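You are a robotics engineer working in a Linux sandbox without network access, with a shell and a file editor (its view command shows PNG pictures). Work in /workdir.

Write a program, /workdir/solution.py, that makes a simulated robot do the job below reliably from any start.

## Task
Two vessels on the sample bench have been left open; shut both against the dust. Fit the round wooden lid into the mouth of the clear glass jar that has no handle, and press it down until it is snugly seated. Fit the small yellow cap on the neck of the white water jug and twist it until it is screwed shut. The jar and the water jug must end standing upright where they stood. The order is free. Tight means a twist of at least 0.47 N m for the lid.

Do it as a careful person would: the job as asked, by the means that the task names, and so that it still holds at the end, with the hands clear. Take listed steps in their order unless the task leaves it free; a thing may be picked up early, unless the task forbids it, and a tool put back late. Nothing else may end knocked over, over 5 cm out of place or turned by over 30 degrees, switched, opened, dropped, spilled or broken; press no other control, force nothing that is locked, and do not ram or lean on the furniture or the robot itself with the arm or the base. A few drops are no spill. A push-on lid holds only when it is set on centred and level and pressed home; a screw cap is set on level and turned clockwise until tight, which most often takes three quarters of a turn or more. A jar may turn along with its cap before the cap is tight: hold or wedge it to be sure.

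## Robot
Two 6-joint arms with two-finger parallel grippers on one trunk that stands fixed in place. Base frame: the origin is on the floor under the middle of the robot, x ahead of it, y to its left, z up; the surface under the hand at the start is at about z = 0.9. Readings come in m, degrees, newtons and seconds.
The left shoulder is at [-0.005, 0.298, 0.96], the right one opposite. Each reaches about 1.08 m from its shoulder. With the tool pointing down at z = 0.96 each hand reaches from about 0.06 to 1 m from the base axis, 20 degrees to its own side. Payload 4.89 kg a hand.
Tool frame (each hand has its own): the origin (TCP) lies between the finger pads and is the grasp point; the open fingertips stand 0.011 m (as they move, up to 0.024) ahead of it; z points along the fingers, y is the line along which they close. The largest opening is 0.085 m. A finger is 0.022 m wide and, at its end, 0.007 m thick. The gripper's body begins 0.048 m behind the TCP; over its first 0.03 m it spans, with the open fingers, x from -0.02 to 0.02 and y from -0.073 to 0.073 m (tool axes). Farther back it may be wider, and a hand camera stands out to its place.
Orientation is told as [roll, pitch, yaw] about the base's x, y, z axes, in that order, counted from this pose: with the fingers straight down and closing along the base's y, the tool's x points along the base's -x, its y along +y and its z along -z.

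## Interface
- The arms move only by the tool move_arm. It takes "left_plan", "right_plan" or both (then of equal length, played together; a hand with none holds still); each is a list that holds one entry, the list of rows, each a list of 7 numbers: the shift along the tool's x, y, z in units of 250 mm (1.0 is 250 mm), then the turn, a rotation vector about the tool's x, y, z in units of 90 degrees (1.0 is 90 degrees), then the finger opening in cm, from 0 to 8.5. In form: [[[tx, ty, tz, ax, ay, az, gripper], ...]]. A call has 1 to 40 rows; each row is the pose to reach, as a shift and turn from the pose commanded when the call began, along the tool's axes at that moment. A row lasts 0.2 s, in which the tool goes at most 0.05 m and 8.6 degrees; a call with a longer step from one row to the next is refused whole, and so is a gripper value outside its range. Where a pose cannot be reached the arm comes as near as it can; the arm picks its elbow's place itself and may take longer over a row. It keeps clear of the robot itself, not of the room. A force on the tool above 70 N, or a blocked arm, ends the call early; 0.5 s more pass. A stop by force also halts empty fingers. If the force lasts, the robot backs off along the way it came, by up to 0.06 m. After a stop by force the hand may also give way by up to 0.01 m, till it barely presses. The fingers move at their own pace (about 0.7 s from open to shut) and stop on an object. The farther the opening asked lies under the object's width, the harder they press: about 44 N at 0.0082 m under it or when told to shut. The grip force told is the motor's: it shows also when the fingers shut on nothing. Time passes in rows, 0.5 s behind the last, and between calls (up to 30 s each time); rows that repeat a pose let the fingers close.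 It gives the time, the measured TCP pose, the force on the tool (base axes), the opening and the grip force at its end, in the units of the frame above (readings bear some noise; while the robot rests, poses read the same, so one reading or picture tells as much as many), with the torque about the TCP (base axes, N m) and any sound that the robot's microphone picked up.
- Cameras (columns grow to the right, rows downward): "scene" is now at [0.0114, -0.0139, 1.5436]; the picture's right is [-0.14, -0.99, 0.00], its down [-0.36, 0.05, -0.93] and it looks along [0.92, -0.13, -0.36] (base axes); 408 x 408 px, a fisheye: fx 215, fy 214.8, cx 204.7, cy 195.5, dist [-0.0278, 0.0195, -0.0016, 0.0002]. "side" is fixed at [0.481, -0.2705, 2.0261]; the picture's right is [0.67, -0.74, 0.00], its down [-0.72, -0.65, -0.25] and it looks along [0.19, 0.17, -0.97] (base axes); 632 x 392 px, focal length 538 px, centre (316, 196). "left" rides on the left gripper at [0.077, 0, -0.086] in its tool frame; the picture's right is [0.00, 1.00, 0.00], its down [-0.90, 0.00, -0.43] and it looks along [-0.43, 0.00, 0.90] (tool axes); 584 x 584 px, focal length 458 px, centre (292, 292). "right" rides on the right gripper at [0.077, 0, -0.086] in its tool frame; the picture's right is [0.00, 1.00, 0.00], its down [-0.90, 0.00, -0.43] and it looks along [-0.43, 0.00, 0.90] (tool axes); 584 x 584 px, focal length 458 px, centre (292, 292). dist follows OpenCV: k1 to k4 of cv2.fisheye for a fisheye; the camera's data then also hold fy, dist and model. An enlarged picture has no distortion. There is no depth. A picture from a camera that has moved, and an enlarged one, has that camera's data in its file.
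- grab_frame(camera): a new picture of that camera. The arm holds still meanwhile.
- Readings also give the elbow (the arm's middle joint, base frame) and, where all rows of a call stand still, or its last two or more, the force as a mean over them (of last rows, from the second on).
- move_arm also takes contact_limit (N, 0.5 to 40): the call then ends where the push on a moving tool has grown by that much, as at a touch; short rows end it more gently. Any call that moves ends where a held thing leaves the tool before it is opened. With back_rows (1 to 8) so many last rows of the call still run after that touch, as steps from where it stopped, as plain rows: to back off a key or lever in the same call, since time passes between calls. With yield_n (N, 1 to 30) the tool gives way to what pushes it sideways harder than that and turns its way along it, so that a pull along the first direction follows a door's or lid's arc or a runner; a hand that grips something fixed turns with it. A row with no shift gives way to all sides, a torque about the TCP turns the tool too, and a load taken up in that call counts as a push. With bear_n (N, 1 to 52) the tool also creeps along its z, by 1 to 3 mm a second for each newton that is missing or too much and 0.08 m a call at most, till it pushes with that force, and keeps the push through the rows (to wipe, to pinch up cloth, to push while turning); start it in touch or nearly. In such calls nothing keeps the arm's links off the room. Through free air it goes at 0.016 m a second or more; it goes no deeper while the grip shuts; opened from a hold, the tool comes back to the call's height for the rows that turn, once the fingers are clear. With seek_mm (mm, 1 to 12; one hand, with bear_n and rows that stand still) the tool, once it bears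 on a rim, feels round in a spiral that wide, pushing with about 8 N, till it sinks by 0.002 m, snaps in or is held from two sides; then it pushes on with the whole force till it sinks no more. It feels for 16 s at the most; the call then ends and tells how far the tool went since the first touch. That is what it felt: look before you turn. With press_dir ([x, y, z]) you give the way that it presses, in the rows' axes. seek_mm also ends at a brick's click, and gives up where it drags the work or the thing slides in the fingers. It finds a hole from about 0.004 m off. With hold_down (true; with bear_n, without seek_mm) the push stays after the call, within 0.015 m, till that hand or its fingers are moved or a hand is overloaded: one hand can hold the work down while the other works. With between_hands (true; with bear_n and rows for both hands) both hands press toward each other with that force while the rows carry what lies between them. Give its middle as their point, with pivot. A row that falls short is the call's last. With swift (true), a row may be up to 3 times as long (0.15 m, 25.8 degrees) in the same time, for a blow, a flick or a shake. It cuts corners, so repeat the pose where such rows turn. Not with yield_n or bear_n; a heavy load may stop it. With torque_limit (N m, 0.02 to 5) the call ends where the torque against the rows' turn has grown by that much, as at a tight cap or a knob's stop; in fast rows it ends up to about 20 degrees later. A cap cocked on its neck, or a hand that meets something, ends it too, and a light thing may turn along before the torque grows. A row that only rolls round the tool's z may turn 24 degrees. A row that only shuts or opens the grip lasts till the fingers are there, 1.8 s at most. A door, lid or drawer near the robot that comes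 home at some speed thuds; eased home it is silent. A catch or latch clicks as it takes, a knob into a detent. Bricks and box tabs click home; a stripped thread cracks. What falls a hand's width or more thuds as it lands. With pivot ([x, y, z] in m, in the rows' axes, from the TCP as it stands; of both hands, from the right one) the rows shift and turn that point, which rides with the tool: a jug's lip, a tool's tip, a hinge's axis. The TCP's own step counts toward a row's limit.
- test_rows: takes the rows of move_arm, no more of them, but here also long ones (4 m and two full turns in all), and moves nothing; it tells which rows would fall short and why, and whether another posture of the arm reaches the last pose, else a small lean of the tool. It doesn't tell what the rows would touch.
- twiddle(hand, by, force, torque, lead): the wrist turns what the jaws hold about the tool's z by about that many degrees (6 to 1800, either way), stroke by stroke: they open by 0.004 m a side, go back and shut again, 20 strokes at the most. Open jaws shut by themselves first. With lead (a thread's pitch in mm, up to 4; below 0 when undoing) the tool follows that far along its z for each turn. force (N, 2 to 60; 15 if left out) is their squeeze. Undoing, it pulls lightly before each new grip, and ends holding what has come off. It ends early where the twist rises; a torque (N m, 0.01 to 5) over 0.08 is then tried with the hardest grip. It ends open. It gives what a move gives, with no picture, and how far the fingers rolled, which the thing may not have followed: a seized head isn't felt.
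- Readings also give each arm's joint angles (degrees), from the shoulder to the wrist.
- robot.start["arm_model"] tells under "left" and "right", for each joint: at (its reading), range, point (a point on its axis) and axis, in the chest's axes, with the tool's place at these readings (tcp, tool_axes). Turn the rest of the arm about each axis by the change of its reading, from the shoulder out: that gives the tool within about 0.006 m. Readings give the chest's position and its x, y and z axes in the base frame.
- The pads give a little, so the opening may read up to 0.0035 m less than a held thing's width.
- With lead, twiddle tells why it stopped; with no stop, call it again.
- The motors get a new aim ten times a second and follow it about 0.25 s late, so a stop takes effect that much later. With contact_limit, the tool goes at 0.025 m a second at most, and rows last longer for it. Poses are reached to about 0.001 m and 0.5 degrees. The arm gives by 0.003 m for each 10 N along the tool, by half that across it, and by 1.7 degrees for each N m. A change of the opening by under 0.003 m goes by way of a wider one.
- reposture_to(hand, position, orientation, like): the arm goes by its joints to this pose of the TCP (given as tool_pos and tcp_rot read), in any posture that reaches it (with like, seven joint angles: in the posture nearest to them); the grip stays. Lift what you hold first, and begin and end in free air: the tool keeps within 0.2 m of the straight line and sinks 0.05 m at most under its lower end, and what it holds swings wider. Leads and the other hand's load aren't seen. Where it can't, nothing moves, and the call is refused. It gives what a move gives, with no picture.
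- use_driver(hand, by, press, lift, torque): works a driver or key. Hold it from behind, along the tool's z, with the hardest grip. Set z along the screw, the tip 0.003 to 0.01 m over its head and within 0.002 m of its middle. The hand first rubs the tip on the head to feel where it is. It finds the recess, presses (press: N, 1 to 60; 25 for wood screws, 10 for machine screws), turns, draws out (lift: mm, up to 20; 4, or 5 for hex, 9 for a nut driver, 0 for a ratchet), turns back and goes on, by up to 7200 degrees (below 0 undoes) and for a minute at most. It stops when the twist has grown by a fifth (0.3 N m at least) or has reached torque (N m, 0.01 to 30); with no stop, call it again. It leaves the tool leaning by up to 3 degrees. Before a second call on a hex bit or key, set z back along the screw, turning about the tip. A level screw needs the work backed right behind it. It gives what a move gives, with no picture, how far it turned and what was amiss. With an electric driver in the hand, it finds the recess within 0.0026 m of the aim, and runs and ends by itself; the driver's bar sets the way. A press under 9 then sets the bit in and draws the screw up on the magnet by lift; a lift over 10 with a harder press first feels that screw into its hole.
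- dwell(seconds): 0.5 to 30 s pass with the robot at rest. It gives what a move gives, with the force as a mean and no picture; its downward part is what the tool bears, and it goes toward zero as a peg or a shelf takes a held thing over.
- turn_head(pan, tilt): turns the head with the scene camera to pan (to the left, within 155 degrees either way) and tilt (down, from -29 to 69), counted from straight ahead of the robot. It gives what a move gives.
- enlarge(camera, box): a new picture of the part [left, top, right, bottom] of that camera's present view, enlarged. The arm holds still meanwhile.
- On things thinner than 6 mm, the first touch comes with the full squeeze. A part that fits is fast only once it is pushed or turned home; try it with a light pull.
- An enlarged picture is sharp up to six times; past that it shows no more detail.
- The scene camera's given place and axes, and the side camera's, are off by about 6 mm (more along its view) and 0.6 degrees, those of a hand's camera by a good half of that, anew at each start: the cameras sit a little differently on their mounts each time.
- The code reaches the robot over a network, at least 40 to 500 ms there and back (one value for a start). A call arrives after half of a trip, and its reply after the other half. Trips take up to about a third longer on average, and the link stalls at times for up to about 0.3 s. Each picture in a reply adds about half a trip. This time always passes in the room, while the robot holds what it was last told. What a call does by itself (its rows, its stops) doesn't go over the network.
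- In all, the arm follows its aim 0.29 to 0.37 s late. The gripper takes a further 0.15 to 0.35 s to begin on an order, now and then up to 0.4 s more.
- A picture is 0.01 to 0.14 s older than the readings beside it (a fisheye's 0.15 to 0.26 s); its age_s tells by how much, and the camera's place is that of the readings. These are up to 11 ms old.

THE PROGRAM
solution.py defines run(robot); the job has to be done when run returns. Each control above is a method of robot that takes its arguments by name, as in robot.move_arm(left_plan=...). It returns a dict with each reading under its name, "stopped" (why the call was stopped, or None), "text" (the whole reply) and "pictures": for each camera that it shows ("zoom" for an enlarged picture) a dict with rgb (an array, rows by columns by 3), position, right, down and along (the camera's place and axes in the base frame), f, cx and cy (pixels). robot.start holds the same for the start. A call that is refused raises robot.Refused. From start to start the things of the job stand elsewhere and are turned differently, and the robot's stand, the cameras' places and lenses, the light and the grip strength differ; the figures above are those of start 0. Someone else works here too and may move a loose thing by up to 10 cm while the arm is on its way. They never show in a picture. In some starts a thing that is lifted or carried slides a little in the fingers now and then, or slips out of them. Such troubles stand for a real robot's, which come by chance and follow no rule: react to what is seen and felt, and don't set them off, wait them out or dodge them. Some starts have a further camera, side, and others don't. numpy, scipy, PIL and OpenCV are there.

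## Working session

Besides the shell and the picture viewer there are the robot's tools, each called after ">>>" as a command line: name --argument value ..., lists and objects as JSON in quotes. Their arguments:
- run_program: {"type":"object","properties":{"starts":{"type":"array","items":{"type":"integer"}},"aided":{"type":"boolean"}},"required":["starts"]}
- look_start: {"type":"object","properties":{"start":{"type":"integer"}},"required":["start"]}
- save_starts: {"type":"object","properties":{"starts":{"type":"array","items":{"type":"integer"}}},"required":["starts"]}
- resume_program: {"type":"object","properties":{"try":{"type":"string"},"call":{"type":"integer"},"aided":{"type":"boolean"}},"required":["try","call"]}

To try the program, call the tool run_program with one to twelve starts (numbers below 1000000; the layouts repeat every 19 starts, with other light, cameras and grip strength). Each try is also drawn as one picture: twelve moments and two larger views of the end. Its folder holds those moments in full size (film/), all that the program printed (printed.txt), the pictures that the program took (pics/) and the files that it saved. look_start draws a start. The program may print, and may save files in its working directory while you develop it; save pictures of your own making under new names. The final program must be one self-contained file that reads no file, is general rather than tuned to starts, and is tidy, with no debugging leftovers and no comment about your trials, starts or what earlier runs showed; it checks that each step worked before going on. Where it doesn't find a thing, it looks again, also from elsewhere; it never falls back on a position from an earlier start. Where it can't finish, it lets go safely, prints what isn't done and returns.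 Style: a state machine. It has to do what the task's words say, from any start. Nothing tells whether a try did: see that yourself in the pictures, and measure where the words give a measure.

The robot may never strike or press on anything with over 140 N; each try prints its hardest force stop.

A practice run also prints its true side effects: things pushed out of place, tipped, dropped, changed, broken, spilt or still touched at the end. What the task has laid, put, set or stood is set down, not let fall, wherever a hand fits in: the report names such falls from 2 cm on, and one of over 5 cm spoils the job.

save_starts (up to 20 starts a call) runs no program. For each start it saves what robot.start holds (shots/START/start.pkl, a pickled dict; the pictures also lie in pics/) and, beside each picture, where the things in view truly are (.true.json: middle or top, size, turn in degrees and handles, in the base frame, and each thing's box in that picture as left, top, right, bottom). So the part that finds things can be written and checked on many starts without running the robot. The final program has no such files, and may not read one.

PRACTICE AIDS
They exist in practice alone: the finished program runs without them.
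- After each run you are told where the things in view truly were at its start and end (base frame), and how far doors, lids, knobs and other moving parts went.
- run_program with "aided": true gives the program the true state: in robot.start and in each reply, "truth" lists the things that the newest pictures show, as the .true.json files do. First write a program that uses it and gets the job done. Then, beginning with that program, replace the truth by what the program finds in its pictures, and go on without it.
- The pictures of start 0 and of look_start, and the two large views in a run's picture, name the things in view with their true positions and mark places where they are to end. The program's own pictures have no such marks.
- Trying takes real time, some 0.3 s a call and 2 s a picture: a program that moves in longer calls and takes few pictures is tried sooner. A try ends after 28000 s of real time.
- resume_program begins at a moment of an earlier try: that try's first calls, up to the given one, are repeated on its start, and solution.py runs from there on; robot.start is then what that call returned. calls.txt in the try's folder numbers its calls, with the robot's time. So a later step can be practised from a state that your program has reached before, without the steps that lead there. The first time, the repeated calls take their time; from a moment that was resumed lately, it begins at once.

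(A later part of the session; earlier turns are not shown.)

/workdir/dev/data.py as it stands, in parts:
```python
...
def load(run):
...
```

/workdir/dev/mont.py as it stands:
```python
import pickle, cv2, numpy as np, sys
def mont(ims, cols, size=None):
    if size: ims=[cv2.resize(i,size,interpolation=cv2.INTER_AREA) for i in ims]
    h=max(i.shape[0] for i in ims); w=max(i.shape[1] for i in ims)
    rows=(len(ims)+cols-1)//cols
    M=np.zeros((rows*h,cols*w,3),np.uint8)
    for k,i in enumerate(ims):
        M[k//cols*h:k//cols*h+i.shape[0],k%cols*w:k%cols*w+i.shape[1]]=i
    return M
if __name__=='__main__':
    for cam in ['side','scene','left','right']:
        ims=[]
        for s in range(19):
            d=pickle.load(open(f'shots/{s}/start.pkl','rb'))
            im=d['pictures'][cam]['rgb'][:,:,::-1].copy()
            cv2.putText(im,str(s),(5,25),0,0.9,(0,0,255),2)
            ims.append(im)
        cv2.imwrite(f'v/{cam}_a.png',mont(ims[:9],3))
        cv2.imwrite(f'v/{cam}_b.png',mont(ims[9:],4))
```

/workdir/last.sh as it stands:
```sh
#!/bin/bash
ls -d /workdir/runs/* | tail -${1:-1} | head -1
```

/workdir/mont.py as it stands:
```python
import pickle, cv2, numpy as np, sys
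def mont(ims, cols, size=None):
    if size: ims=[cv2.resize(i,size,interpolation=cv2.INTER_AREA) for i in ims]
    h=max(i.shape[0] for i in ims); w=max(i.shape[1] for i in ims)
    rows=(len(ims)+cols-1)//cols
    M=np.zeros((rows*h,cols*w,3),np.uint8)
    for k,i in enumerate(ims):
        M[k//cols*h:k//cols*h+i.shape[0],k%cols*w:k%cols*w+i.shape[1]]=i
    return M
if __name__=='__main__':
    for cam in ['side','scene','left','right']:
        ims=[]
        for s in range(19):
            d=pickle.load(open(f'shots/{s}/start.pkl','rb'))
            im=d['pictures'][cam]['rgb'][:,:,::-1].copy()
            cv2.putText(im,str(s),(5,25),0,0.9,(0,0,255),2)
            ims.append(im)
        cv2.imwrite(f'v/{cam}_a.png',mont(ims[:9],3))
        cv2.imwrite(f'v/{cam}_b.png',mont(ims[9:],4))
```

```bash
cd /workdir; R=$(./last.sh); cut -c1-200 $R/log.txt | awk '/=====/{n=0} {n++} n==1||n>4'
```

```text
===== 35 0.033 62 8
F [ 1.1  1.8 61.9] M [-0.16  0.07 -0.05] w 0.038 11.3 d [ 0.6  0.5 -2.6] tilt -0.2  
F [ 1.6  3.  60.8] M [-0.12  0.06 -0.01] w 0.038 11.8 d [ 0.9  0.2 -2.4] tilt -0.2  
F [-0.4  1.3 60.6] M [-0.07  0.07  0.06] w 0.038 12.0 d [ 1.  -0.1 -2.5] tilt 0.2  
F [-1.4  0.7 61.4] M [0.03 0.   0.17] w 0.038 11.7 d [ 1.  -0.  -2.5] tilt 0.1  
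F [-0.5  0.1 60.9] M [-0.03  0.06  0.25] w 0.0367 10.8 d [ 0.8  0.  -2.3] tilt 0.1  
F [-0.7  1.9 62.2] M [-0.13  0.06  0.32] w 0.0367 11.6 d [ 0.8  0.1 -2.3] tilt 0.2  
F [ 2.5  0.6 62.7] M [-0.15  0.04  0.42] w 0.0367 10.6 d [ 0.8  0.1 -2.3] tilt 0.2  
F [ 0.1  2.2 60.2] M [-0.21  0.05  0.54] w 0.0367 11.5 d [ 0.7  0.1 -2.5] tilt 0.1  
F [ 0.2  2.5 61.8] M [-0.25  0.03  0.56] w 0.0367 11.7 d [ 0.8  0.1 -2.6] tilt 0.1  
F [-0.6  0.5 61.6] M [-0.43  0.02  0.57] w 0.0371 12.2 d [ 1.   0.6 -2.6] tilt -0.1  
F [ 3.9  1.1 61.5] M [-0.33  0.06  0.59] w 0.0371 12.1 d [ 1.7 -0.1 -2.5] tilt -0.0  
F [ 5.7  0.5 62. ] M [-0.4   0.07  0.53] w 0.0371 12.0 d [ 3.  -0.4 -2.7] tilt 0.3  
F [ 3.9 -0.7 61.4] M [-0.48  0.05  0.5 ] w 0.0376 12.3 d [ 3.8 -0.4 -2.9] tilt 0.1  
F [ 3.6 -0.4 61. ] M [-0.52  0.06  0.4 ] w 0.0379 12.7 d [ 4.8 -1.  -3. ] tilt 0.2  
===== 22 0.031 62 2
F [ 3.5  2.9 60.3] M [0.09 0.03 0.  ] w 0.0363 13.9 d [ 0.7  0.7 -2.9] tilt -0.3  
F [ 0.8  3.3 62.4] M [0.14 0.06 0.01] w 0.0372 14.5 d [ 0.7  0.1 -3.1] tilt 0.3  
F [-0.6  4.8 60. ] M [-0.02  0.05  0.58] w 0.0372 14.3 d [ 0.7  0.5 -3.1] tilt -0.3  
F [ 0.1  3.8 61.3] M [-0.1   0.06  0.65] w 0.0372 14.2 d [ 0.8  0.4 -3.1] tilt -0.1  
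F [ 0.6  4.2 63.3] M [-0.16  0.08  0.63] w 0.0377 15.7 d [ 1.5  0.3 -3.2] tilt -0.1  
F [ 1.   3.  62.8] M [-0.14  0.06  0.56] w 0.0377 14.9 d [ 1.8 -0.2 -3.3] tilt 0.2  
F [ 2.2  1.8 61.5] M [-0.18  0.04  0.58] w 0.0377 15.3 d [ 2.2 -0.1 -3.4] tilt -0.2  
F [ 2.5  0.3 61.5] M [-0.13  0.06  0.56] w 0.0381 15.8 d [ 2.8 -0.4 -3.6] tilt 0.0  
F [ 3.5  1.  61.1] M [-0.26  0.09  0.48] w 0.0385 15.8 d [ 3.3 -0.4 -3.7] tilt -0.2  
===== 50 0.035 62 2
F [ 3.1  1.4 61. ] M [ 0.02  0.06 -0.26] w 0.0376 6.8 d [ 0.1  0.8 -2. ] tilt -0.6  
F [ 1.8  1.6 61.5] M [-0.14  0.08 -0.15] w 0.0379 7.4 d [ 0.2  0.6 -2.1] tilt -0.2  
F [ 1.   3.1 60.9] M [-0.35  0.1   0.49] w 0.0388 8.7 d [ 0.3  0.8 -2.2] tilt -0.2  
F [ 1.3  3.8 61.9] M [-0.41  0.07  0.61] w 0.0388 9.0 d [ 1.1  0.6 -2.4] tilt -0.2  
F [ 0.8  3.1 60.3] M [-0.5   0.07  0.55] w 0.0393 8.8 d [ 1.7  0.  -2.4] tilt 0.0  
F [ 3.7  2.9 61.3] M [-0.52  0.1   0.5 ] w 0.0393 9.1 d [ 2.3 -0.1 -2.6] tilt -0.1  
F [ 3.4  1.9 63.5] M [-0.59  0.08  0.49] w 0.0396 9.9 d [ 3.2 -0.2 -2.6] tilt -0.1  
===== 35 0.033 62 2
F [ 1.1 -0.9 61. ] M [-0.12  0.06 -0.02] w 0.0378 10.8 d [ 0.3 -0.1 -2.9] tilt 0.4  
F [ 0.2 -0.4 60.6] M [-0.09  0.04  0.01] w 0.0378 11.2 d [ 0.3 -0.2 -2.9] tilt 0.5  
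F [ 1.5 -0.9 62.1] M [-0.29  0.08  0.57] w 0.0383 12.6 d [ 0.4 -0.1 -3. ] tilt 0.6  
F [-0.4 -0.6 61.5] M [-0.35  0.06  0.5 ] w 0.0383 13.4 d [ 1.3  0.1 -2.9] tilt 0.5  
F [ 2.8 -1.8 61.1] M [-0.38  0.03  0.51] w 0.0383 12.9 d [ 2.  -0.6 -2.9] tilt 0.8  
F [ 4.4 -2.7 62.7] M [-0.5   0.1   0.51] w 0.0383 12.8 d [ 2.3 -0.4 -3.1] tilt 0.5  
F [ 3.7 -4.9 61.6] M [-0.5   0.09  0.41] w 0.0388 13.8 d [ 3.3 -1.  -3.1] tilt 0.8  
===== 12 0.03 62 2
F [ 1.1 -1.  61. ] M [-0.1   0.   -0.02] w 0.0364 14.9 d [ 0.5 -0.  -3.4] tilt -0.2  
F [ 1.8 -0.3 62.8] M [-0.11  0.02  0.02] w 0.0364 15.2 d [ 0.5 -0.1 -3.4] tilt -0.1  
F [ 1.3  0.  61.6] M [-0.25  0.04  0.6 ] w 0.0364 15.5 d [ 0.6  0.1 -3.4] tilt -0.2  
F [ 2.2 -0.4 62.8] M [-0.21  0.01  0.6 ] w 0.0369 16.5 d [ 1.2 -0.1 -3.3] tilt -0.1  
F [ 2.3 -1.7 60. ] M [-0.21  0.02  0.56] w 0.0369 16.1 d [ 1.6 -0.5 -3.4] tilt 0.0  
F [ 1.8 -1.7 61.1] M [-0.2   0.01  0.57] w 0.0373 16.8 d [ 2.4 -1.  -3.8] tilt 0.1  
F [ 1.8 -3.7 62.2] M [-0.27  0.06  0.48] w 0.0377 18.3 d [ 2.9 -0.9 -4.1] tilt 0.1  
F [ 3.7 -4.6 61.2] M [-0.45  0.03  0.21] w 0.0372 16.7 d [ 3.4 -0.6 -4. ] tilt -0.7  
```

```bash
cd /workdir && awk '/^== reach_for_cap #127/,0' runs/017_start0/log.txt | awk '/^== hover_cap/,/^== let_go/' | sed -E 's/jar \[[^]]*\] y[-0-9.]* t[0-9]* //; s/lid \[[^]]*\] y[-0-9.]* t[0-9]*//; s/jug \[[^]]*\] y[-0-9.]* t[0-9]* //' | cut -c1-150 | grep -v "search\|spot"; cat > dev/show.py <<'EOF'
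import sys,pickle,cv2,numpy as np
from mont import mont
run=sys.argv[1]; cols=int(sys.argv[2]); tags=sys.argv[3:]
D={d['tag']:d for d in pickle.load(open(run+'/data.pkl','rb'))}
ims=[]
for t in tags:
    im=cv2.imdecode(D[t]['pic']['jpg'],1)[...,::-1].copy(); cv2.putText(im,t+D[t]['cam'][0],(3,18),0,0.6,(0,0,255),2); ims.append(im)
cv2.imwrite('/workdir/v/a.png',mont(ims,cols,(440,440) if cols>2 else None))
EOF
python3 dev/show.py runs/017_start0 3 59 62 88 91 97 101
```

```text
== hover_cap #137
  #138 t294 R [0.8473, -0.3588, 1.1676] [0.0, -19.9, 4.3] F[0.1, 0.4, -0.4] T[0.01, 0.02, -0.03] w0.0464 g43.5 
  #139 look right cap [0.851, -0.358, 1.155] y-150.0 t176 
  #140 t295 R [0.8478, -0.3568, 1.1472] [-0.4, -19.9, -10.7] F[-0.4, 0.1, -0.4] T[0.0, -0.04, 0.0] w0.0464 g43.7 
  #141 look right cap [0.851, -0.358, 1.134] y-165.0 t176 
  #142 t298 R [0.8497, -0.3631, 1.1442] [0.0, -20.0, 58.9] F[0.9, -0.3, -0.1] T[-0.01, 0.01, -0.02] w0.0464 g43.6 
  #143 look right cap [0.852, -0.36, 1.13] y-95.0 t176 
== set_cap #143
  #144 t300 R [0.8504, -0.363, 1.1333] [-0.1, -20.1, 58.9] F[-0.1, 0.4, 0.7] T[0.0, 0.01, 0.0] w0.0464 g43.5 
  #145 t302 R [0.851, -0.3635, 1.124] [0.0, -20.0, 58.9] F[-0.2, -0.6, 2.1] T[-0.01, 0.02, 0.01] w0.0464 g44.0 ['stopped in row 9 (right hand): the fo

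TROUBLE the cap did not go over the jug's neck
== let_go #145
== hover_cap #179
  #180 t390 R [0.8504, -0.3584, 1.1721] [-0.2, -19.9, 3.9] F[-0.2, -0.2, 0.2] T[-0.03, -0.01, 0.0] w0.0463 g43.3 
  #181 look right cap [0.849, -0.359, 1.156] y-150.0 t178 
  #182 t392 R [0.851, -0.3597, 1.1496] [0.0, -19.9, -11.3] F[0.6, 0.3, -0.1] T[-0.03, -0.02, -0.02] w0.0463 g43.8 
  #183 look right cap [0.85, -0.36, 1.134] y-166.0 t179 
  #184 t395 R [0.8517, -0.361, 1.143] [-0.2, -19.9, 59.2] F[0.1, -0.3, 1.2] T[-0.03, 0.02, -0.01] w0.0463 g42.7 
  #185 look right cap [0.851, -0.363, 1.127] y-95.0 t172 
== set_cap #185
  #186 t396 R [0.8523, -0.3602, 1.131] [-0.2, -19.9, 59.1] F[-0.3, -0.4, 0.0] T[-0.03, -0.03, -0.03] w0.0463 g42.9 
  #187 t398 R [0.852, -0.3604, 1.1264] [-0.3, -19.9, 59.1] F[0.6, -0.1, 1.0] T[-0.04, 0.02, 0.01] w0.0463 g42.9 ['stopped in row 7 (right hand): the f

TROUBLE the cap did not go over the jug's neck
== let_go #187
== hover_cap #221
  #222 t488 R [0.8448, -0.3576, 1.1727] [-0.1, -20.2, 3.9] F[-1.0, 0.5, -0.7] T[0.01, -0.02, -0.03] w0.0462 g43.5 
  #223 look right cap [0.849, -0.357, 1.159] y-150.0 t177 
  #224 t490 R [0.8484, -0.358, 1.1483] [0.2, -20.2, -10.9] F[-0.5, 0.2, -0.4] T[0.04, -0.01, -0.03] w0.0462 g43.1 
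  #225 look right cap [0.852, -0.359, 1.135] y-165.0 t177 
  #226 t493 R [0.8492, -0.3638, 1.1418] [0.4, -20.1, 58.8] F[0.0, -0.4, 0.7] T[-0.01, -0.02, 0.01] w0.0466 g43.9 
  #227 look right cap [0.851, -0.361, 1.129] y-95.0 t172 
== set_cap #227
  #228 t494 R [0.8498, -0.3647, 1.1312] [0.2, -20.1, 58.8] F[-0.4, -0.9, 0.3] T[-0.01, -0.04, 0.03] w0.0466 g44.0 
  #229 t496 R [0.8505, -0.364, 1.1242] [0.1, -20.1, 58.9] F[0.2, 0.4, 1.8] T[-0.01, 0.01, 0.02] w0.0466 g43.4 ['stopped in row 8 (right hand): the for

TROUBLE the cap did not go over the jug's neck
== let_go #229
```

View /workdir/v/a.png

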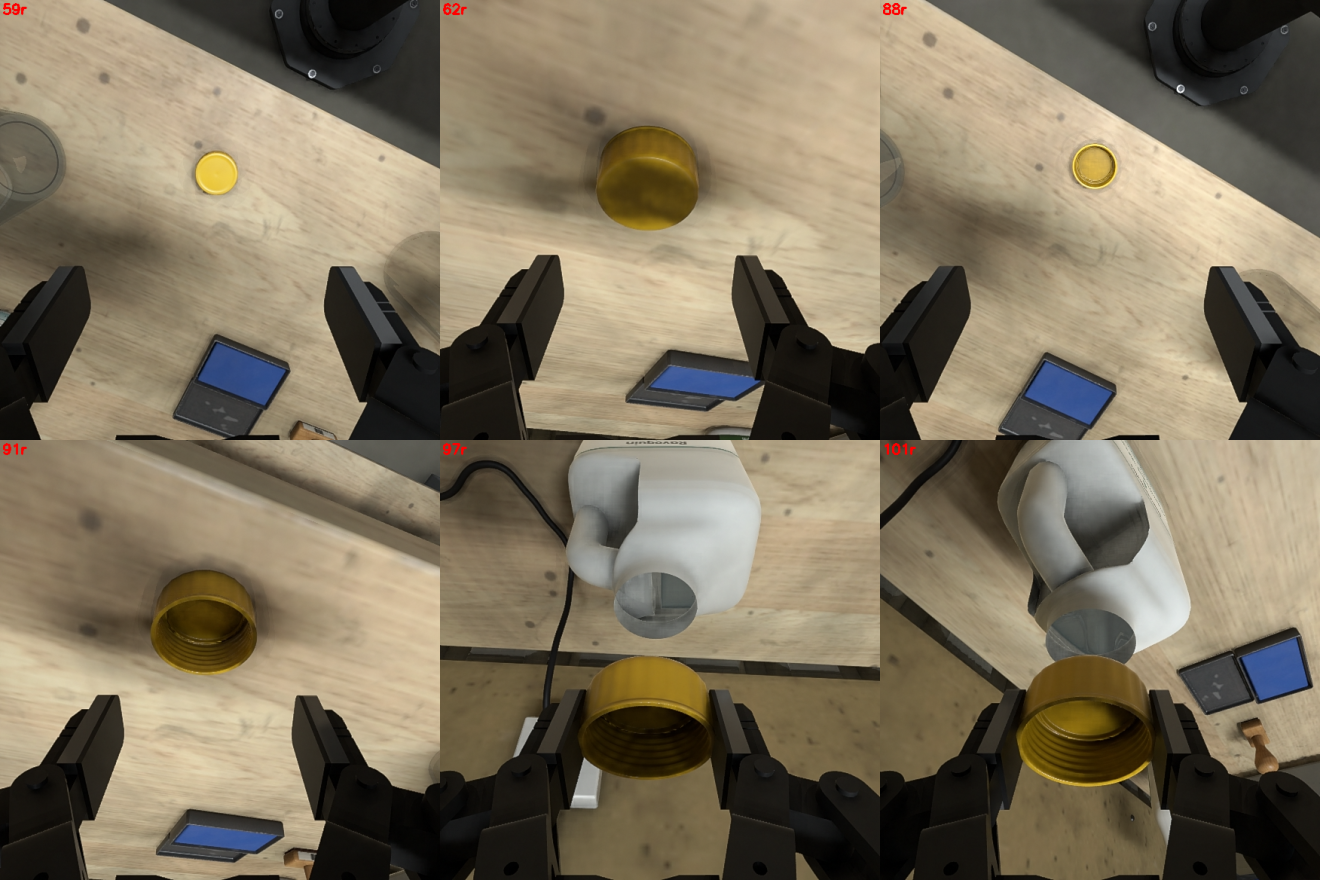

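```bash
cd /workdir; wc -l src/*.py; cat src/p0.py src/p1.py
```

```text
  158 src/p0.py
  159 src/p1.py
  174 src/p2.py
  120 src/p3.py
  456 src/p4.py
 1067 total
"""Shuts the glass jar with its wooden lid, and the water jug with its screw cap.

The lid is wider than a gripper opens, so both hands carry it between their fingertips. The cap is run down in
the right hand's grip and then tightened with the fingertips pressed on its top, which also pins the jug.
Lengths are in metres, angles in degrees and forces in newtons, in the base frame unless said otherwise.
"""
import itertools

import cv2
import numpy as np
from scipy import ndimage
from scipy.optimize import least_squares
from scipy.spatial.transform import Rotation

HANDS = ("left", "right")
SIDE = {"left": 1, "right": -1}
UP = np.array([0.0, 0.0, 1.0])
OPEN, SHUT = 0.085, 0.0
FINGER_HALF_WIDTH = 0.011

BENCH = 0.9
TRAVEL_HEIGHT = BENCH + 0.27
JAR_RADIUS, JAR_TOP = 0.05, BENCH + 0.164
LID_RADIUS, LID_HEIGHT, PLUG_HEIGHT = 0.05, 0.025, 0.0085
MOUTH_RADIUS, MOUTH_TOP, NECK_TOP = 0.021, BENCH + 0.186, BENCH + 0.198
CAP_RADIUS, CAP_HEIGHT = 0.024, 0.022
LID_SEAT = JAR_TOP - PLUG_HEIGHT
CAP_SEAT = BENCH + 0.182


class Trouble(Exception):
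    """A step did not work out."""


# ---------------------------------------------------------------- geometry

def heading(angle):
    return np.array([np.cos(np.radians(angle)), np.sin(np.radians(angle)), 0.0])


def at(place, z):
    return np.array([place[0], place[1], z])


def apart(a, b):
    """The level distance between two places."""
    return np.hypot(a[0] - b[0], a[1] - b[1])


def box(xs, ys, zs):
    return np.array(list(itertools.product(xs, ys, zs)), float)


def drum(place, radius, foot, top):
    """Points round the foot and the top of an upright cylinder."""
    return np.array([at(place, z) + radius * heading(a) for z in (foot, top) for a in range(0, 360, 20)])


def fingertip(opening):
    """How far the fingertips stand ahead of the TCP."""
    return np.sqrt(0.05715**2 - (opening / 2 - 0.005) ** 2) - 0.0321


class Pose:
    """A hand's place, its roll, pitch and yaw, and its opening."""

    def __init__(self, place, angles, opening):
        self.place, self.angles, self.opening = np.array(place, float), np.array(angles, float), opening
        self.axes = Rotation.from_euler("xyz", self.angles, degrees=True).as_matrix() * [-1, 1, -1]

    @staticmethod
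    def putting(local, point, yaw, lean, opening):
        """The pose that puts a point of the tool on a point of the room; the fingers lean towards the yaw."""
        turned = Pose(point, (0, -lean, yaw), opening)
        return turned.shifted(-turned.axes @ local)

    def point(self, local):
        return self.place + np.asarray(local) @ self.axes.T

    def local(self, point):
        return (point - self.place) @ self.axes

    def shifted(self, shift):
        return Pose(self.place + shift, self.angles, self.opening)

    def raised(self, z):
        return self.shifted(max(z - self.place[2], 0) * UP)

    def opened(self, opening):
        return Pose(self.place, self.angles, opening)

    def turned(self, pivot, turn):
        """Turned by roll, pitch and yaw about a point of the tool."""
        turned = Pose(self.place, self.angles + turn, self.opening)
        return turned.shifted(self.point(pivot) - turned.point(pivot))

    def towards(self, other, share):
        return Pose(self.place + share * (other.place - self.place),
                    self.angles + share * (other.angles - self.angles), other.opening)


class Arm:
    """An arm's joints for a pose of its hand: whether it reaches, and the room that it takes up."""

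    UPPER, FORE, LONGEST = 0.425, 0.392, 0.808

    def __init__(self, hand, pose):
        self.pose = pose
        wrist = pose.point((0, 0, -0.242))
        offset = wrist - self.shoulder(hand)
        swing = self.bearing(hand, wrist) + SIDE[hand] * np.degrees(np.arcsin(min(0.134 / np.hypot(*offset[:2]), 1)))
        ahead, across = heading(swing), heading(swing + 90)
        back = np.cross(across, pose.axes[:, 2])
        knuckle = wrist + 0.1 * back / np.linalg.norm(back)
        end = knuckle + SIDE[hand] * 0.127 * across
        out, up = (end - self.shoulder(hand)) @ ahead, end[2] - self.shoulder(hand)[2]
        length = np.hypot(out, up)
        bend = np.arccos(np.clip((self.UPPER**2 + length**2 - self.FORE**2) / (2 * self.UPPER * length), -1, 1))
        rise = np.arctan2(up, out) + bend
        elbow = self.shoulder(hand) + self.UPPER * (np.cos(rise) * ahead + np.sin(rise) * UP)
        self.links = (elbow, end, knuckle, wrist, pose.point((0, 0, -0.11)))
        self.reaches = length < self.LONGEST and out > 0.15 and abs(pose.angles[2] - swing) < 168

    @staticmethod
    def shoulder(hand):
        return np.array([0.06, 0.42 * SIDE[hand], 0.96])

    @staticmethod
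    def bearing(hand, place):
        """The heading from the shoulder to a place."""
        offset = place[:2] - Arm.shoulder(hand)[:2]
        return np.degrees(np.arctan2(offset[1], offset[0]))

    def hand_points(self):
        """Points on the surface of the fingers, the gripper and its camera."""
        tip, half = fingertip(self.pose.opening), self.pose.opening / 2
        levels = ((tip, 0.011, half + 0.008), (tip - 0.012, 0.011, half + 0.01), (tip - 0.025, 0.014, half + 0.018),
                  (tip - 0.04, 0.018, half + 0.03), (-0.048, 0.02, max(half + 0.031, 0.06)), (-0.075, 0.02, 0.068))
        points = [box((-x, x), np.linspace(-y, y, 7), (z,)) for z, x, y in levels]
        points.append(box((-0.055, -0.03, 0.03, 0.055, 0.075, 0.097), (-0.022, 0, 0.022), (-0.078, -0.112)))
        return self.pose.point(np.vstack(points))

    def spheres(self):
        """Centres and radii of spheres that stand for the hand and the forearm."""
        links = np.vstack([np.linspace(a, b, 6) for a, b in zip(self.links, self.links[1:])])
        points = self.hand_points()
        return np.vstack([points, links]), np.append(np.zeros(len(points)), np.full(len(links), 0.042))


def gap_between(poses):
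    """The least distance between the two arms."""
    (a, a_radii), (b, b_radii) = (Arm(hand, poses[hand]).spheres() for hand in HANDS)
    return (np.linalg.norm(a[:, None] - b, axis=2) - a_radii[:, None] - b_radii).min()


def within_reach(poses):
    return all(Arm(hand, pose).reaches for hand, pose in poses.items())


# ---------------------------------------------------------------- pictures

class Camera:
    """A hand's camera: its lens, and its place and axes in the tool's frame."""

    def __init__(self, picture, pose):
        self.place = (picture["position"] - pose.place) @ pose.axes
        self.axes = Rotation.from_matrix([picture[k] for k in ("right", "down", "along")]).as_matrix() @ pose.axes
        self.focal = picture["f"]
        self.middle = np.array([picture["cx"], picture["cy"]]) - 0.5
        self.error = np.zeros(6)

    def mount(self):
        """Place and axes, put right by the mount's error (a shift and a turn in the camera's axes)."""
        return self.place + self.error[:3] @ self.axes, Rotation.from_rotvec(self.error[3:]).as_matrix() @ self.axes


class View:
    """A hand camera's picture, as colours relative to the bench's wood."""

    def __init__(self, camera, pose, rgb):
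        self.camera, self.pose = camera, pose
        log = np.log(cv2.GaussianBlur(rgb.astype(np.float32), (0, 0), 0.8) + 6)
        self.light = log.mean(axis=2)
        self.warm = log[..., 0] - log[..., 2]
        self.red = log[..., 0] - log[..., 1]
        self.open = np.ones(self.light.shape, np.float32)
        self.hide_fingers()
        woody = (self.warm > 0.18) & (self.warm < 0.62) & (self.light > 4.2) & (self.open > 0)
        for channel in (self.light, self.warm, self.red):
            channel -= np.median(channel[woody]) if woody.any() else 0.0

    @property
    def place(self):
        return self.pose.point(self.camera.mount()[0])

    @property
    def axes(self):
        return self.camera.mount()[1] @ self.pose.axes.T

    def project(self, points):
        seen = (points - self.place) @ self.axes.T
        return seen[..., :2] / np.maximum(seen[..., 2:], 1e-3) * self.camera.focal + self.camera.middle

    def on_bench(self, pixels):
        """Where the pixels' rays meet the bench."""
        rays = np.column_stack([(pixels - self.camera.middle) / self.camera.focal, np.ones(len(pixels))]) @ self.axes
        return self.place + rays * (BENCH - self.place[2]) / np.minimum(rays[:, 2:], -1e-3)

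    def hide(self, points):
        """Leaves out the part of the picture that a body with these corners covers."""
        hull = cv2.convexHull(np.clip(self.project(points), -1e4, 1e4).astype(np.int32))
        cv2.fillConvexPoly(self.open, hull, 0)
        cv2.polylines(self.open, [hull], True, 0, 14)

    def hide_fingers(self):
        tip, half = fingertip(self.pose.opening), self.pose.opening / 2
        parts = [box((-0.02, 0.02), (-0.04, 0.04), (-0.06, -0.048))]
        for side in (-1, 1):
            parts.append(box((-0.011, 0.011), (side * half, side * (half + 0.008)), (tip - 0.04, tip)))
            parts.append(np.vstack([box((-0.015, 0.015), (side * half, side * (half + 0.012)), (tip - 0.025,)),
                                    box((-0.02, 0.02), (side * half, side * (half + 0.022)), (tip - 0.046,)),
                                    box((-0.02, 0.02), (side * 0.005, side * 0.07), (-0.07,))]))
        for corners in parts:
            self.hide(self.pose.point(corners))

    def shade(self):
        """Rises where a thing's glass lies over the bench."""
        return -self.light

    def lid_colour(self):
        return np.clip(self.warm / 0.3, 0, 1) * (self.warm < 0.75) * (abs(self.red - 0.2 * self.warm) < 0.07)

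    def yellow(self):
        return np.clip((self.warm - 3 * self.red - 0.1) / 0.4, 0, 1) * (self.red > -0.25) * (self.light > -1.3)

    def white(self):
        return np.clip(-self.warm / 0.2, 0, 1) * (self.warm > -0.55) * (self.red > -0.25) * (self.light > -1.3)

    def hollow(self):
        """Rises inside the jug's mouth, which is darker than its plastic and greyer than the bench."""
        return -self.light - self.warm

    def wood(self):
        """1 where the bare bench shows, also through glass."""
        warm, red = (cv2.GaussianBlur(c, (0, 0), 1.5) for c in (self.warm, self.red))
        mask = (warm > -0.15) & (warm < 0.17) & (abs(red - 0.3 * warm) < 0.05) & (self.light > -1.1)
        mask = cv2.morphologyEx(mask.astype(np.uint8), cv2.MORPH_OPEN, np.ones((5, 5), np.uint8))
        return mask * self.open


def sample(image, pixels):
    """The image's values at the pixels, 0 outside of it."""
    flat = np.clip(pixels, -1e4, 1e4).astype(np.float32).reshape(-1, 2)
    rows = np.resize(flat, (len(flat) // 1024 + 1, 1024, 2))
    return cv2.remap(image, rows, None, cv2.INTER_LINEAR).ravel()[:len(flat)].reshape(pixels.shape[:-1])


def bench_grid(step):
    """Points on the bench within the arms' reach."""
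    xs, ys = np.meshgrid(np.arange(0.26, 1.06, step), np.arange(-0.66, 0.6, step), indexing="ij")
    return np.dstack([xs, ys, np.full(xs.shape, BENCH)])


def grain_matches(views):
    """Pixels of two views that show the same speck of the bench's grain."""
    step, half, slack = 0.001, 14, 14
    grid = bench_grid(step)
    maps = []
    for view in views:
        pixels = view.project(grid)
        light = sample(view.light, pixels)
        usable = (sample(view.wood(), pixels) > 0.5) & (np.linalg.norm(grid - view.place, axis=2) < 0.68)
        usable = cv2.blur(usable.astype(np.float32), (2 * half + 9,) * 2) > 0.97
        usable[:half + slack], usable[-half - slack:] = False, False
        usable[:, :half + slack], usable[:, -half - slack:] = False, False
        maps.append((cv2.GaussianBlur(light, (0, 0), 1.0) - cv2.GaussianBlur(light, (0, 0), 5.0), usable))
    matches = []
    for i, j in itertools.combinations(range(len(views)), 2):
        (first, usable_first), (second, usable_second) = maps[i], maps[j]
        specks = cv2.goodFeaturesToTrack(first, 70, 0.01, 18, mask=np.uint8(usable_first & usable_second), blockSize=9)
        found = []
        for col, row in () if specks is None else specks[:, 0].astype(int):
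            patch = first[row - half:row + half + 1, col - half:col + half + 1]
            wide = half + slack
            likeness = cv2.matchTemplate(second[row - wide:row + wide + 1, col - wide:col + wide + 1],
                                         patch, cv2.TM_CCOEFF_NORMED)
            r, c = np.unravel_index(likeness.argmax(), likeness.shape)
            if likeness[r, c] > 0.7 and 0 < min(r, c) and max(r, c) < 2 * slack:
                shift = [r + vertex(*likeness[r - 1:r + 2, c]) - slack, c + vertex(*likeness[r, c - 1:c + 2]) - slack, 0]
                found.append((grid[row, col], grid[row, col] + step * np.array(shift)))
        if found:
            found = np.array(found)
            matches.append((views[i], views[i].project(found[:, 0]), views[j], views[j].project(found[:, 1])))
    return matches


def vertex(before, peak, after):
    """The offset of a sampled peak from its middle sample."""
    return 0.5 * (before - after) / np.minimum(before - 2 * peak + after, -1e-9)


def calibrate(cameras, views):
    """Finds each camera's mounting error, such that all views agree on the bench's grain."""
    matches = grain_matches(views)
    spread = np.array([0.003] * 3 + [0.006] * 3)

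    def misfit(scaled):
        for camera, error in zip(cameras, scaled.reshape(-1, 6)):
            camera.error = error * spread
        gaps = [(a.on_bench(in_a) - b.on_bench(in_b))[:, :2].ravel() for a, in_a, b, in_b in matches]
        return np.concatenate([gap / 0.001 for gap in gaps] + [scaled])

    scaled = np.zeros(6 * len(cameras))
    for loss in ("soft_l1", "cauchy"):
        scaled = least_squares(misfit, scaled, loss=loss).x
    misfit(scaled)
```

```bash
cd /workdir; cat src/p2.py src/p3.py
```

```text
# ---------------------------------------------------------------- finding things

class Round:
    """An upright round thing: its radius at the foot and at the top, and the colour that sets it off."""

    def __init__(self, radii, heights, colour, contrast):
        self.radii, self.heights, self.colour, self.contrast = radii, heights, colour, contrast

    def outline(self, view, places, count):
        """Points of the silhouette at each place, the level directions out of it, and which of them count."""
        (r0, r1), (z0, z1) = self.radii, self.heights
        towards = view.place[:2] - places
        facing = np.arctan2(towards[:, 1], towards[:, 0])[:, None]
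        widened = r0 + (r1 - r0) * (view.place[2] - z0) / (z1 - z0)
        grazing = np.arccos(np.minimum(widened / (np.linalg.norm(towards, axis=1) + 1e-9), 1))[:, None]
        around = np.linspace(-np.pi, np.pi, count, endpoint=False)[None]
        rises = np.linspace(0.05, 0.95, int(count * (z1 - z0) / (2 * np.pi * r1)))[None]
        ones = np.ones_like(grazing)
        angle = facing + np.hstack([around * ones, grazing + 0 * rises, -grazing + 0 * rises])
        rise = np.hstack([abs(around) >= grazing, rises * ones, rises * ones])
        counts = np.hstack([around * ones < 9, (grazing > 0.3) & (rises > 0), (grazing > 0.3) & (rises > 0)])
        outward = np.dstack([np.cos(angle), np.sin(angle), 0 * angle])
        points = outward * (r0 + (r1 - r0) * rise)[..., None]
        points[..., :2] += places[:, None]
        points[..., 2] = z0 + (z1 - z0) * rise
        return points, outward, counts

    def evidence(self, views, places, margin):
        """For each place, how plainly the views show this thing's silhouette there (1 at best)."""
        total, weight = np.zeros(len(places)), np.zeros(len(places))
        for view in views:
            points, outward, counts = self.outline(view, places, 24)
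            colour = cv2.GaussianBlur(self.colour(view).astype(np.float32), (0, 0), 1.2)
            inner, outer = view.project(points - margin * outward), view.project(points + margin * outward)
            counts = counts & (sample(view.open, inner) * sample(view.open, outer) > 0.9)
            step = np.clip((sample(colour, inner) - sample(colour, outer)) / self.contrast, -1, 1)
            total += (step * counts).mean(axis=1)
            weight += counts.mean(axis=1)
        return total / (weight + 0.1 * len(views))

    def peaks(self, views, margin, near=None, reach=0.0):
        """The likeliest places, best first, on the whole bench or within reach of near."""
        grid = bench_grid(1.25 * min(margin, 0.008))[..., :2]
        inside = np.linalg.norm(grid - near[:2], axis=2) <= reach if near is not None else np.ones(grid.shape[:2], bool)
        evidence = np.full(inside.shape, -1.0)
        evidence[inside] = self.evidence(views, grid[inside], margin)
        tops = inside & (evidence == ndimage.maximum_filter(evidence, 5))
        return grid[tops][np.argsort(-evidence[tops])[:12]]

    def search(self, views, near=None, reach=0.0):
        """The likeliest place and its evidence."""
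        places = self.peaks(views, 0.004, near, reach)
        around = box(range(-3, 4), range(-3, 4), (0,))[:, :2]
        for step, margin in ((0.002, 0.002), (0.0007, 0.0015)):
            trials = places[:, None] + step * around
            evidence = self.evidence(views, trials.reshape(-1, 2), margin).reshape(len(places), -1)
            places = trials[np.arange(len(places)), evidence.argmax(axis=1)]
        return places[evidence.max(axis=1).argmax()], evidence.max()

    def refine(self, views, place):
        """The place at which the silhouette lies best on the edges in the views."""
        place = np.array(place[:2], float)
        colours = [self.colour(view).astype(np.float32) for view in views]
        for span in (0.004, 0.0025):
            offsets = np.linspace(-span, span, 21)
            rows, shifts = [], []
            for view, colour in zip(views, colours):
                points, outward, counts = (a[0] for a in self.outline(view, place[None], 120))
                pixels = view.project(points[:, None] + offsets[:, None] * outward[:, None])
                fall = -np.gradient(ndimage.uniform_filter1d(sample(colour, pixels), 3, axis=0), axis=1)
                peak = fall[:, 1:-1].argmax(axis=1) + 1
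                index = np.arange(len(peak))
                before, most, after = (fall[index, peak + k] for k in (-1, 0, 1))
                good = (counts & (sample(view.open, pixels).min(axis=1) > 0.9) & (most >= np.maximum(before, after))
                        & (most > 0.05 * self.contrast))
                shifts.append((offsets[peak] + vertex(before, most, after) * span / 10)[good])
                rows.append(np.column_stack([outward[:, :2], np.ones(len(peak))])[good])
            rows, shifts = np.vstack(rows), np.concatenate(shifts)
            fit = least_squares(lambda p: np.append(rows @ p - shifts * 1000, p * [0.3, 0.3, 1]), np.zeros(3),
                                loss="cauchy", f_scale=0.6)
            place += fit.x[:2] / 1000
        return place


class Mouth(Round):
    """The water jug's open mouth: a level ring on top of white plastic."""

    def outline(self, view, places, count):
        outward = np.array([heading(a) for a in np.linspace(0, 360, count, endpoint=False)]) * np.ones((len(places), 1, 1))
        points = outward * self.radii[1] + np.column_stack([places, np.full(len(places), self.heights[1])])[:, None]
        return points, outward, np.ones(points.shape[:2], bool)

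    def evidence(self, views, places, margin):
        plastic, weight = np.zeros(len(places)), np.full(len(places), 1e-6)
        for view in views:
            pixels = view.project(self.outline(view, places, 8)[0] - 0.025 * UP)
            plastic += sample(view.white() * view.open, pixels).sum(axis=1)
            weight += sample(view.open, pixels).sum(axis=1)
        return super().evidence(views, places, margin) * np.minimum(1.5 * plastic / weight, 1)


def lid_at(foot):
    return Round((LID_RADIUS,) * 2, (foot + PLUG_HEIGHT, foot + LID_HEIGHT), View.lid_colour, 0.6)


def cap_at(foot):
    return Round((CAP_RADIUS,) * 2, (foot, foot + CAP_HEIGHT), View.yellow, 0.6)


JAR = Round((JAR_RADIUS - 0.001,) * 2, (BENCH, JAR_TOP), View.shade, 0.08)
MEASURING_JUG = Round((0.0505, 0.0585), (BENCH, BENCH + 0.144), View.shade, 0.08)
JUG = Round((0.055, 0.04), (BENCH + 0.02, BENCH + 0.16), View.white, 0.6)
MOUTH = Mouth((MOUTH_RADIUS,) * 2, (MOUTH_TOP,) * 2, View.hollow, 0.15)


class Room:
    """Where the things of the job stand, and how near a hand would come to them and to the other clutter."""

    STEP = 0.008
    BULK = {"jar": ((0.051, LID_SEAT + LID_HEIGHT),), "measuring jug": ((0.06, BENCH + 0.145),),
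            "jug": ((0.071, BENCH + 0.17), (0.026, CAP_SEAT + CAP_HEIGHT)),
            "lid": ((LID_RADIUS, BENCH + LID_HEIGHT),), "cap": ((CAP_RADIUS, BENCH + CAP_HEIGHT),)}

    def __init__(self, views, places):
        """Clutter may stand wherever no view sees the bare bench past it."""
        self.places = places
        grid = bench_grid(self.STEP)
        self.origin = grid[0, 0] + self.STEP / 2 * UP
        cells = grid[:, :, None] + np.arange(self.STEP / 2, 0.3, self.STEP)[:, None] * UP
        bare, seen = np.zeros(cells.shape[:3]), np.zeros(cells.shape[:3])
        for view in views:
            pixels = view.project(cells)
            bare += sample(cv2.morphologyEx(view.wood(), cv2.MORPH_CLOSE, np.ones((9, 9))), pixels)
            seen += sample(view.open, pixels)
        plain = ndimage.binary_opening(bare[..., 0] > np.maximum(0.75 * seen[..., 0], 0.5), np.ones((5, 5)))
        labels = ndimage.label(plain)[0]
        largest = labels == np.bincount(labels[plain], minlength=1).argmax()
        self.bench = cv2.fillConvexPoly(np.zeros(plain.shape, np.uint8), cv2.convexHull(np.argwhere(largest)[:, ::-1]), 1)
        cluttered = ndimage.binary_erosion(self.bench, iterations=2)
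        for name, place in places.items():
            cluttered &= np.linalg.norm(grid[..., :2] - place, axis=2) > self.BULK[name][0][0] + 0.012
        filled = np.cumprod(bare < 0.15 * seen + 0.4, axis=2) * cluttered[..., None] > 0
        self.to_any = (ndimage.distance_transform_edt(~filled) - 0.5) * self.STEP
        filled[..., int(0.1 / self.STEP):] = False
        self.to_low = (ndimage.distance_transform_edt(~filled) - 0.5) * self.STEP

    def look_up(self, field, points):
        return ndimage.map_coordinates(field, ((points - self.origin) / self.STEP).T[:field.ndim], order=1, mode="nearest")

    def clearance(self, points, radii=0.0, but=()):
        """The distance to what surely stands there, and to what may: tall clutter, and the measuring jug's handle."""
        def to_cylinder(place, radius, top):
            out, above = np.linalg.norm(points[:, :2] - place, axis=1) - radius, points[:, 2] - top
            return np.where(np.maximum(out, above) > 0, np.hypot(np.maximum(out, 0), np.maximum(above, 0)),
                            np.maximum(out, above))

        sure, maybe = [self.look_up(self.to_low, points)], [self.look_up(self.to_any, points)]
        for name, place in self.places.items():
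            if name not in but:
                sure += [to_cylinder(place, *size) for size in self.BULK[name]]
        if "measuring jug" in self.places:
            maybe.append(to_cylinder(self.places["measuring jug"], 0.105, BENCH + 0.13))
        return (np.array(sure) - radii).min(), (np.array(maybe) - radii).min()

    def ease(self, poses, but=()):
        """How freely the hands fit at these poses: below 0 they do not, and at 1 they have ample room."""
        if not within_reach(poses):
            return -1.0
        sure, maybe = np.min([self.clearance(*Arm(hand, pose).spheres(), but) for hand, pose in poses.items()], axis=0)
        if len(poses) == 2:
            sure = min(sure, gap_between(poses))
        return min(sure - 0.004, 0.02) / 0.02 * (0.85 + 0.15 * np.clip(maybe / 0.02, -1, 1))


# ---------------------------------------------------------------- moving

class Arms:
    """Moves the hands through poses in the base frame, and takes their pictures."""

    GIVE = np.array([0.0003, 0.0003, 0.0005])
    ROWS_A_CALL = 24

    def __init__(self, robot):
        self.robot, self.readings = robot, robot.start
        self.aim = {hand: self.pose(hand).opened(OPEN) for hand in HANDS}
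        self.cameras = {hand: Camera(robot.start["pictures"][hand], self.pose(hand)) for hand in HANDS}

    def pose(self, hand):
        roll, pitch, yaw = self.readings[hand + "_tcp_rot"]
        middle = -25 * SIDE[hand]
        angles = (roll, pitch, (yaw - middle + 180) % 360 - 180 + middle)
        return Pose(self.readings[hand + "_tool_pos"], angles, self.readings[hand + "_width"])

    def force(self, hand):
        return np.array(self.readings[hand + "_contact_force"])

    def torque(self, hand, pivot):
        """The torque on the hand about a point of the tool."""
        return self.readings[hand + "_ft_torque"] - np.cross(self.pose(hand).axes @ pivot, self.force(hand))

    def look(self, hand, reply=None):
        reply = reply or self.robot.grab_frame(camera=hand)
        view = View(self.cameras[hand], self.pose(hand), reply["pictures"][hand]["rgb"])
        other = HANDS[hand == "left"]
        points = Arm(other, self.pose(other)).hand_points()
        if ((points - view.place) @ view.axes[2]).min() > 0.02:
            view.hide(points)
        return view

    def move(self, *stations, step=0.04, turn=7.0, rest=0, **options):
        """Goes straight from station to station (each a pose by hand); tells whether the way was cut short."""
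        rows, last = [], {hand: self.aim[hand] for hand in stations[0]}
        for station in stations:
            count = int(np.ceil(max(max(np.linalg.norm(pose.place - last[hand].place) / step,
                                        abs(pose.angles - last[hand].angles).sum() / turn, 1)
                                    for hand, pose in station.items())))
            rows += [{hand: last[hand].towards(pose, k / count) for hand, pose in station.items()}
                     for k in range(1, count + 1)]
            last = station
        calls = [rows[k:k + self.ROWS_A_CALL] for k in range(0, len(rows), self.ROWS_A_CALL)]
        calls[-1] += [last] * rest
        for call in calls:
            plans = {hand + "_plan": [[self.row(self.aim[hand], row[hand]) for row in call]] for hand in last}
            self.readings = self.robot.move_arm(**plans, **options)
            self.aim.update(call[-1])
            if self.readings["stopped"] or not all(self.arrived(hand) for hand in last):
                for hand in last:
                    self.aim[hand] = self.pose(hand).shifted(-self.force(hand) * self.GIVE).opened(call[-1][hand].opening)
                return True
        for hand in last:
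            if np.linalg.norm(self.force(hand)) < 2:
                self.aim[hand] = self.pose(hand).towards(self.aim[hand], 0.5)
        return False

    @staticmethod
    def row(start, pose):
        turn = Rotation.from_matrix(start.axes.T @ pose.axes).as_rotvec(degrees=True)
        return [float(value) for value in (*start.local(pose.place) / 0.25, *turn / 90, pose.opening * 100)]

    def arrived(self, hand):
        pose, aim, load = self.pose(hand), self.aim[hand], np.linalg.norm(self.force(hand))
        return (np.linalg.norm(pose.place - aim.place) < 0.008 + 0.001 * load
                and abs(pose.angles - aim.angles).max() < 2.5 + 0.2 * load)

    def go(self, *stations, **options):
        if self.move(*stations, **options):
            raise Trouble("a hand was stopped on its way")

    def touch(self, station, limit=3.0):
        """Feels its way to the station; tells whether it met something."""
        return self.move(station, step=0.0015, contact_limit=limit)

    def rise(self, hands, z=TRAVEL_HEIGHT):
        """Straight up, or as near to that as the arm reaches; a stop for a thing left behind is passed over."""
        for _ in range(3):
            station = {hand: self.aim[hand].raised(z) for hand in hands if self.aim[hand].place[2] < z - 0.005}
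            for hand in station:
                for _ in range(15):
                    if not Arm(hand, station[hand]).reaches:
                        station[hand] = station[hand].shifted(-0.01 * heading(Arm.bearing(hand, station[hand].place)))
            if not station or not self.move(station, step=0.03):
                return
        raise Trouble("a hand could not be raised")

    def travel(self, station, **options):
        """Goes to a station over the things on the bench, by a way that is in reach and keeps the arms apart."""
        self.rise(station)
        start = {hand: self.aim[hand] for hand in station}
        turned = {hand: Pose(start[hand].place, pose.angles, pose.opening) for hand, pose in station.items()}
        shifted = {hand: Pose(pose.place, start[hand].angles, pose.opening) for hand, pose in station.items()}
        drawn_in = {hand: Pose((0.42, 0.24 * SIDE[hand], TRAVEL_HEIGHT + 0.04), pose.angles, pose.opening)
                    for hand, pose in shifted.items()}
        spun = {hand: Pose(drawn_in[hand].place, pose.angles, pose.opening) for hand, pose in station.items()}
        for way in ([station], [turned, station], [shifted, station], [drawn_in, spun, station]):
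            passed = [{hand: a[hand].towards(b[hand], share) for hand in station}
                      for a, b in zip([start] + way, way) for share in np.linspace(0.1, 1, 10)]
            if all(within_reach(poses) and gap_between({**self.aim, **poses}) > 0.015 for poses in passed):
                break
        self.go(*way, **options)

    def bear(self, hand, pivot, force, turn=0.0, roll=0.0, **options):
        """Works towards a plumb push of this force, while turning clockwise about a point of the tool."""
        shift = np.clip((self.force(hand) - force * UP) * self.GIVE, -0.012, 0.012)
        count = int(abs(turn) / 5) + 1
        stations = [{hand: self.aim[hand].turned(pivot, share * np.array([roll, 0, -turn])).shifted(share * shift)}
                    for share in np.arange(1, count + 1) / count]
        return self.move(*stations, step=0.004, turn=5.5, rest=3, **options)

    def unload(self, hand, pivot):
        for _ in range(6):
            if self.force(hand)[2] > 3:
                self.bear(hand, pivot, max(self.force(hand)[2] - 20, 0))
```

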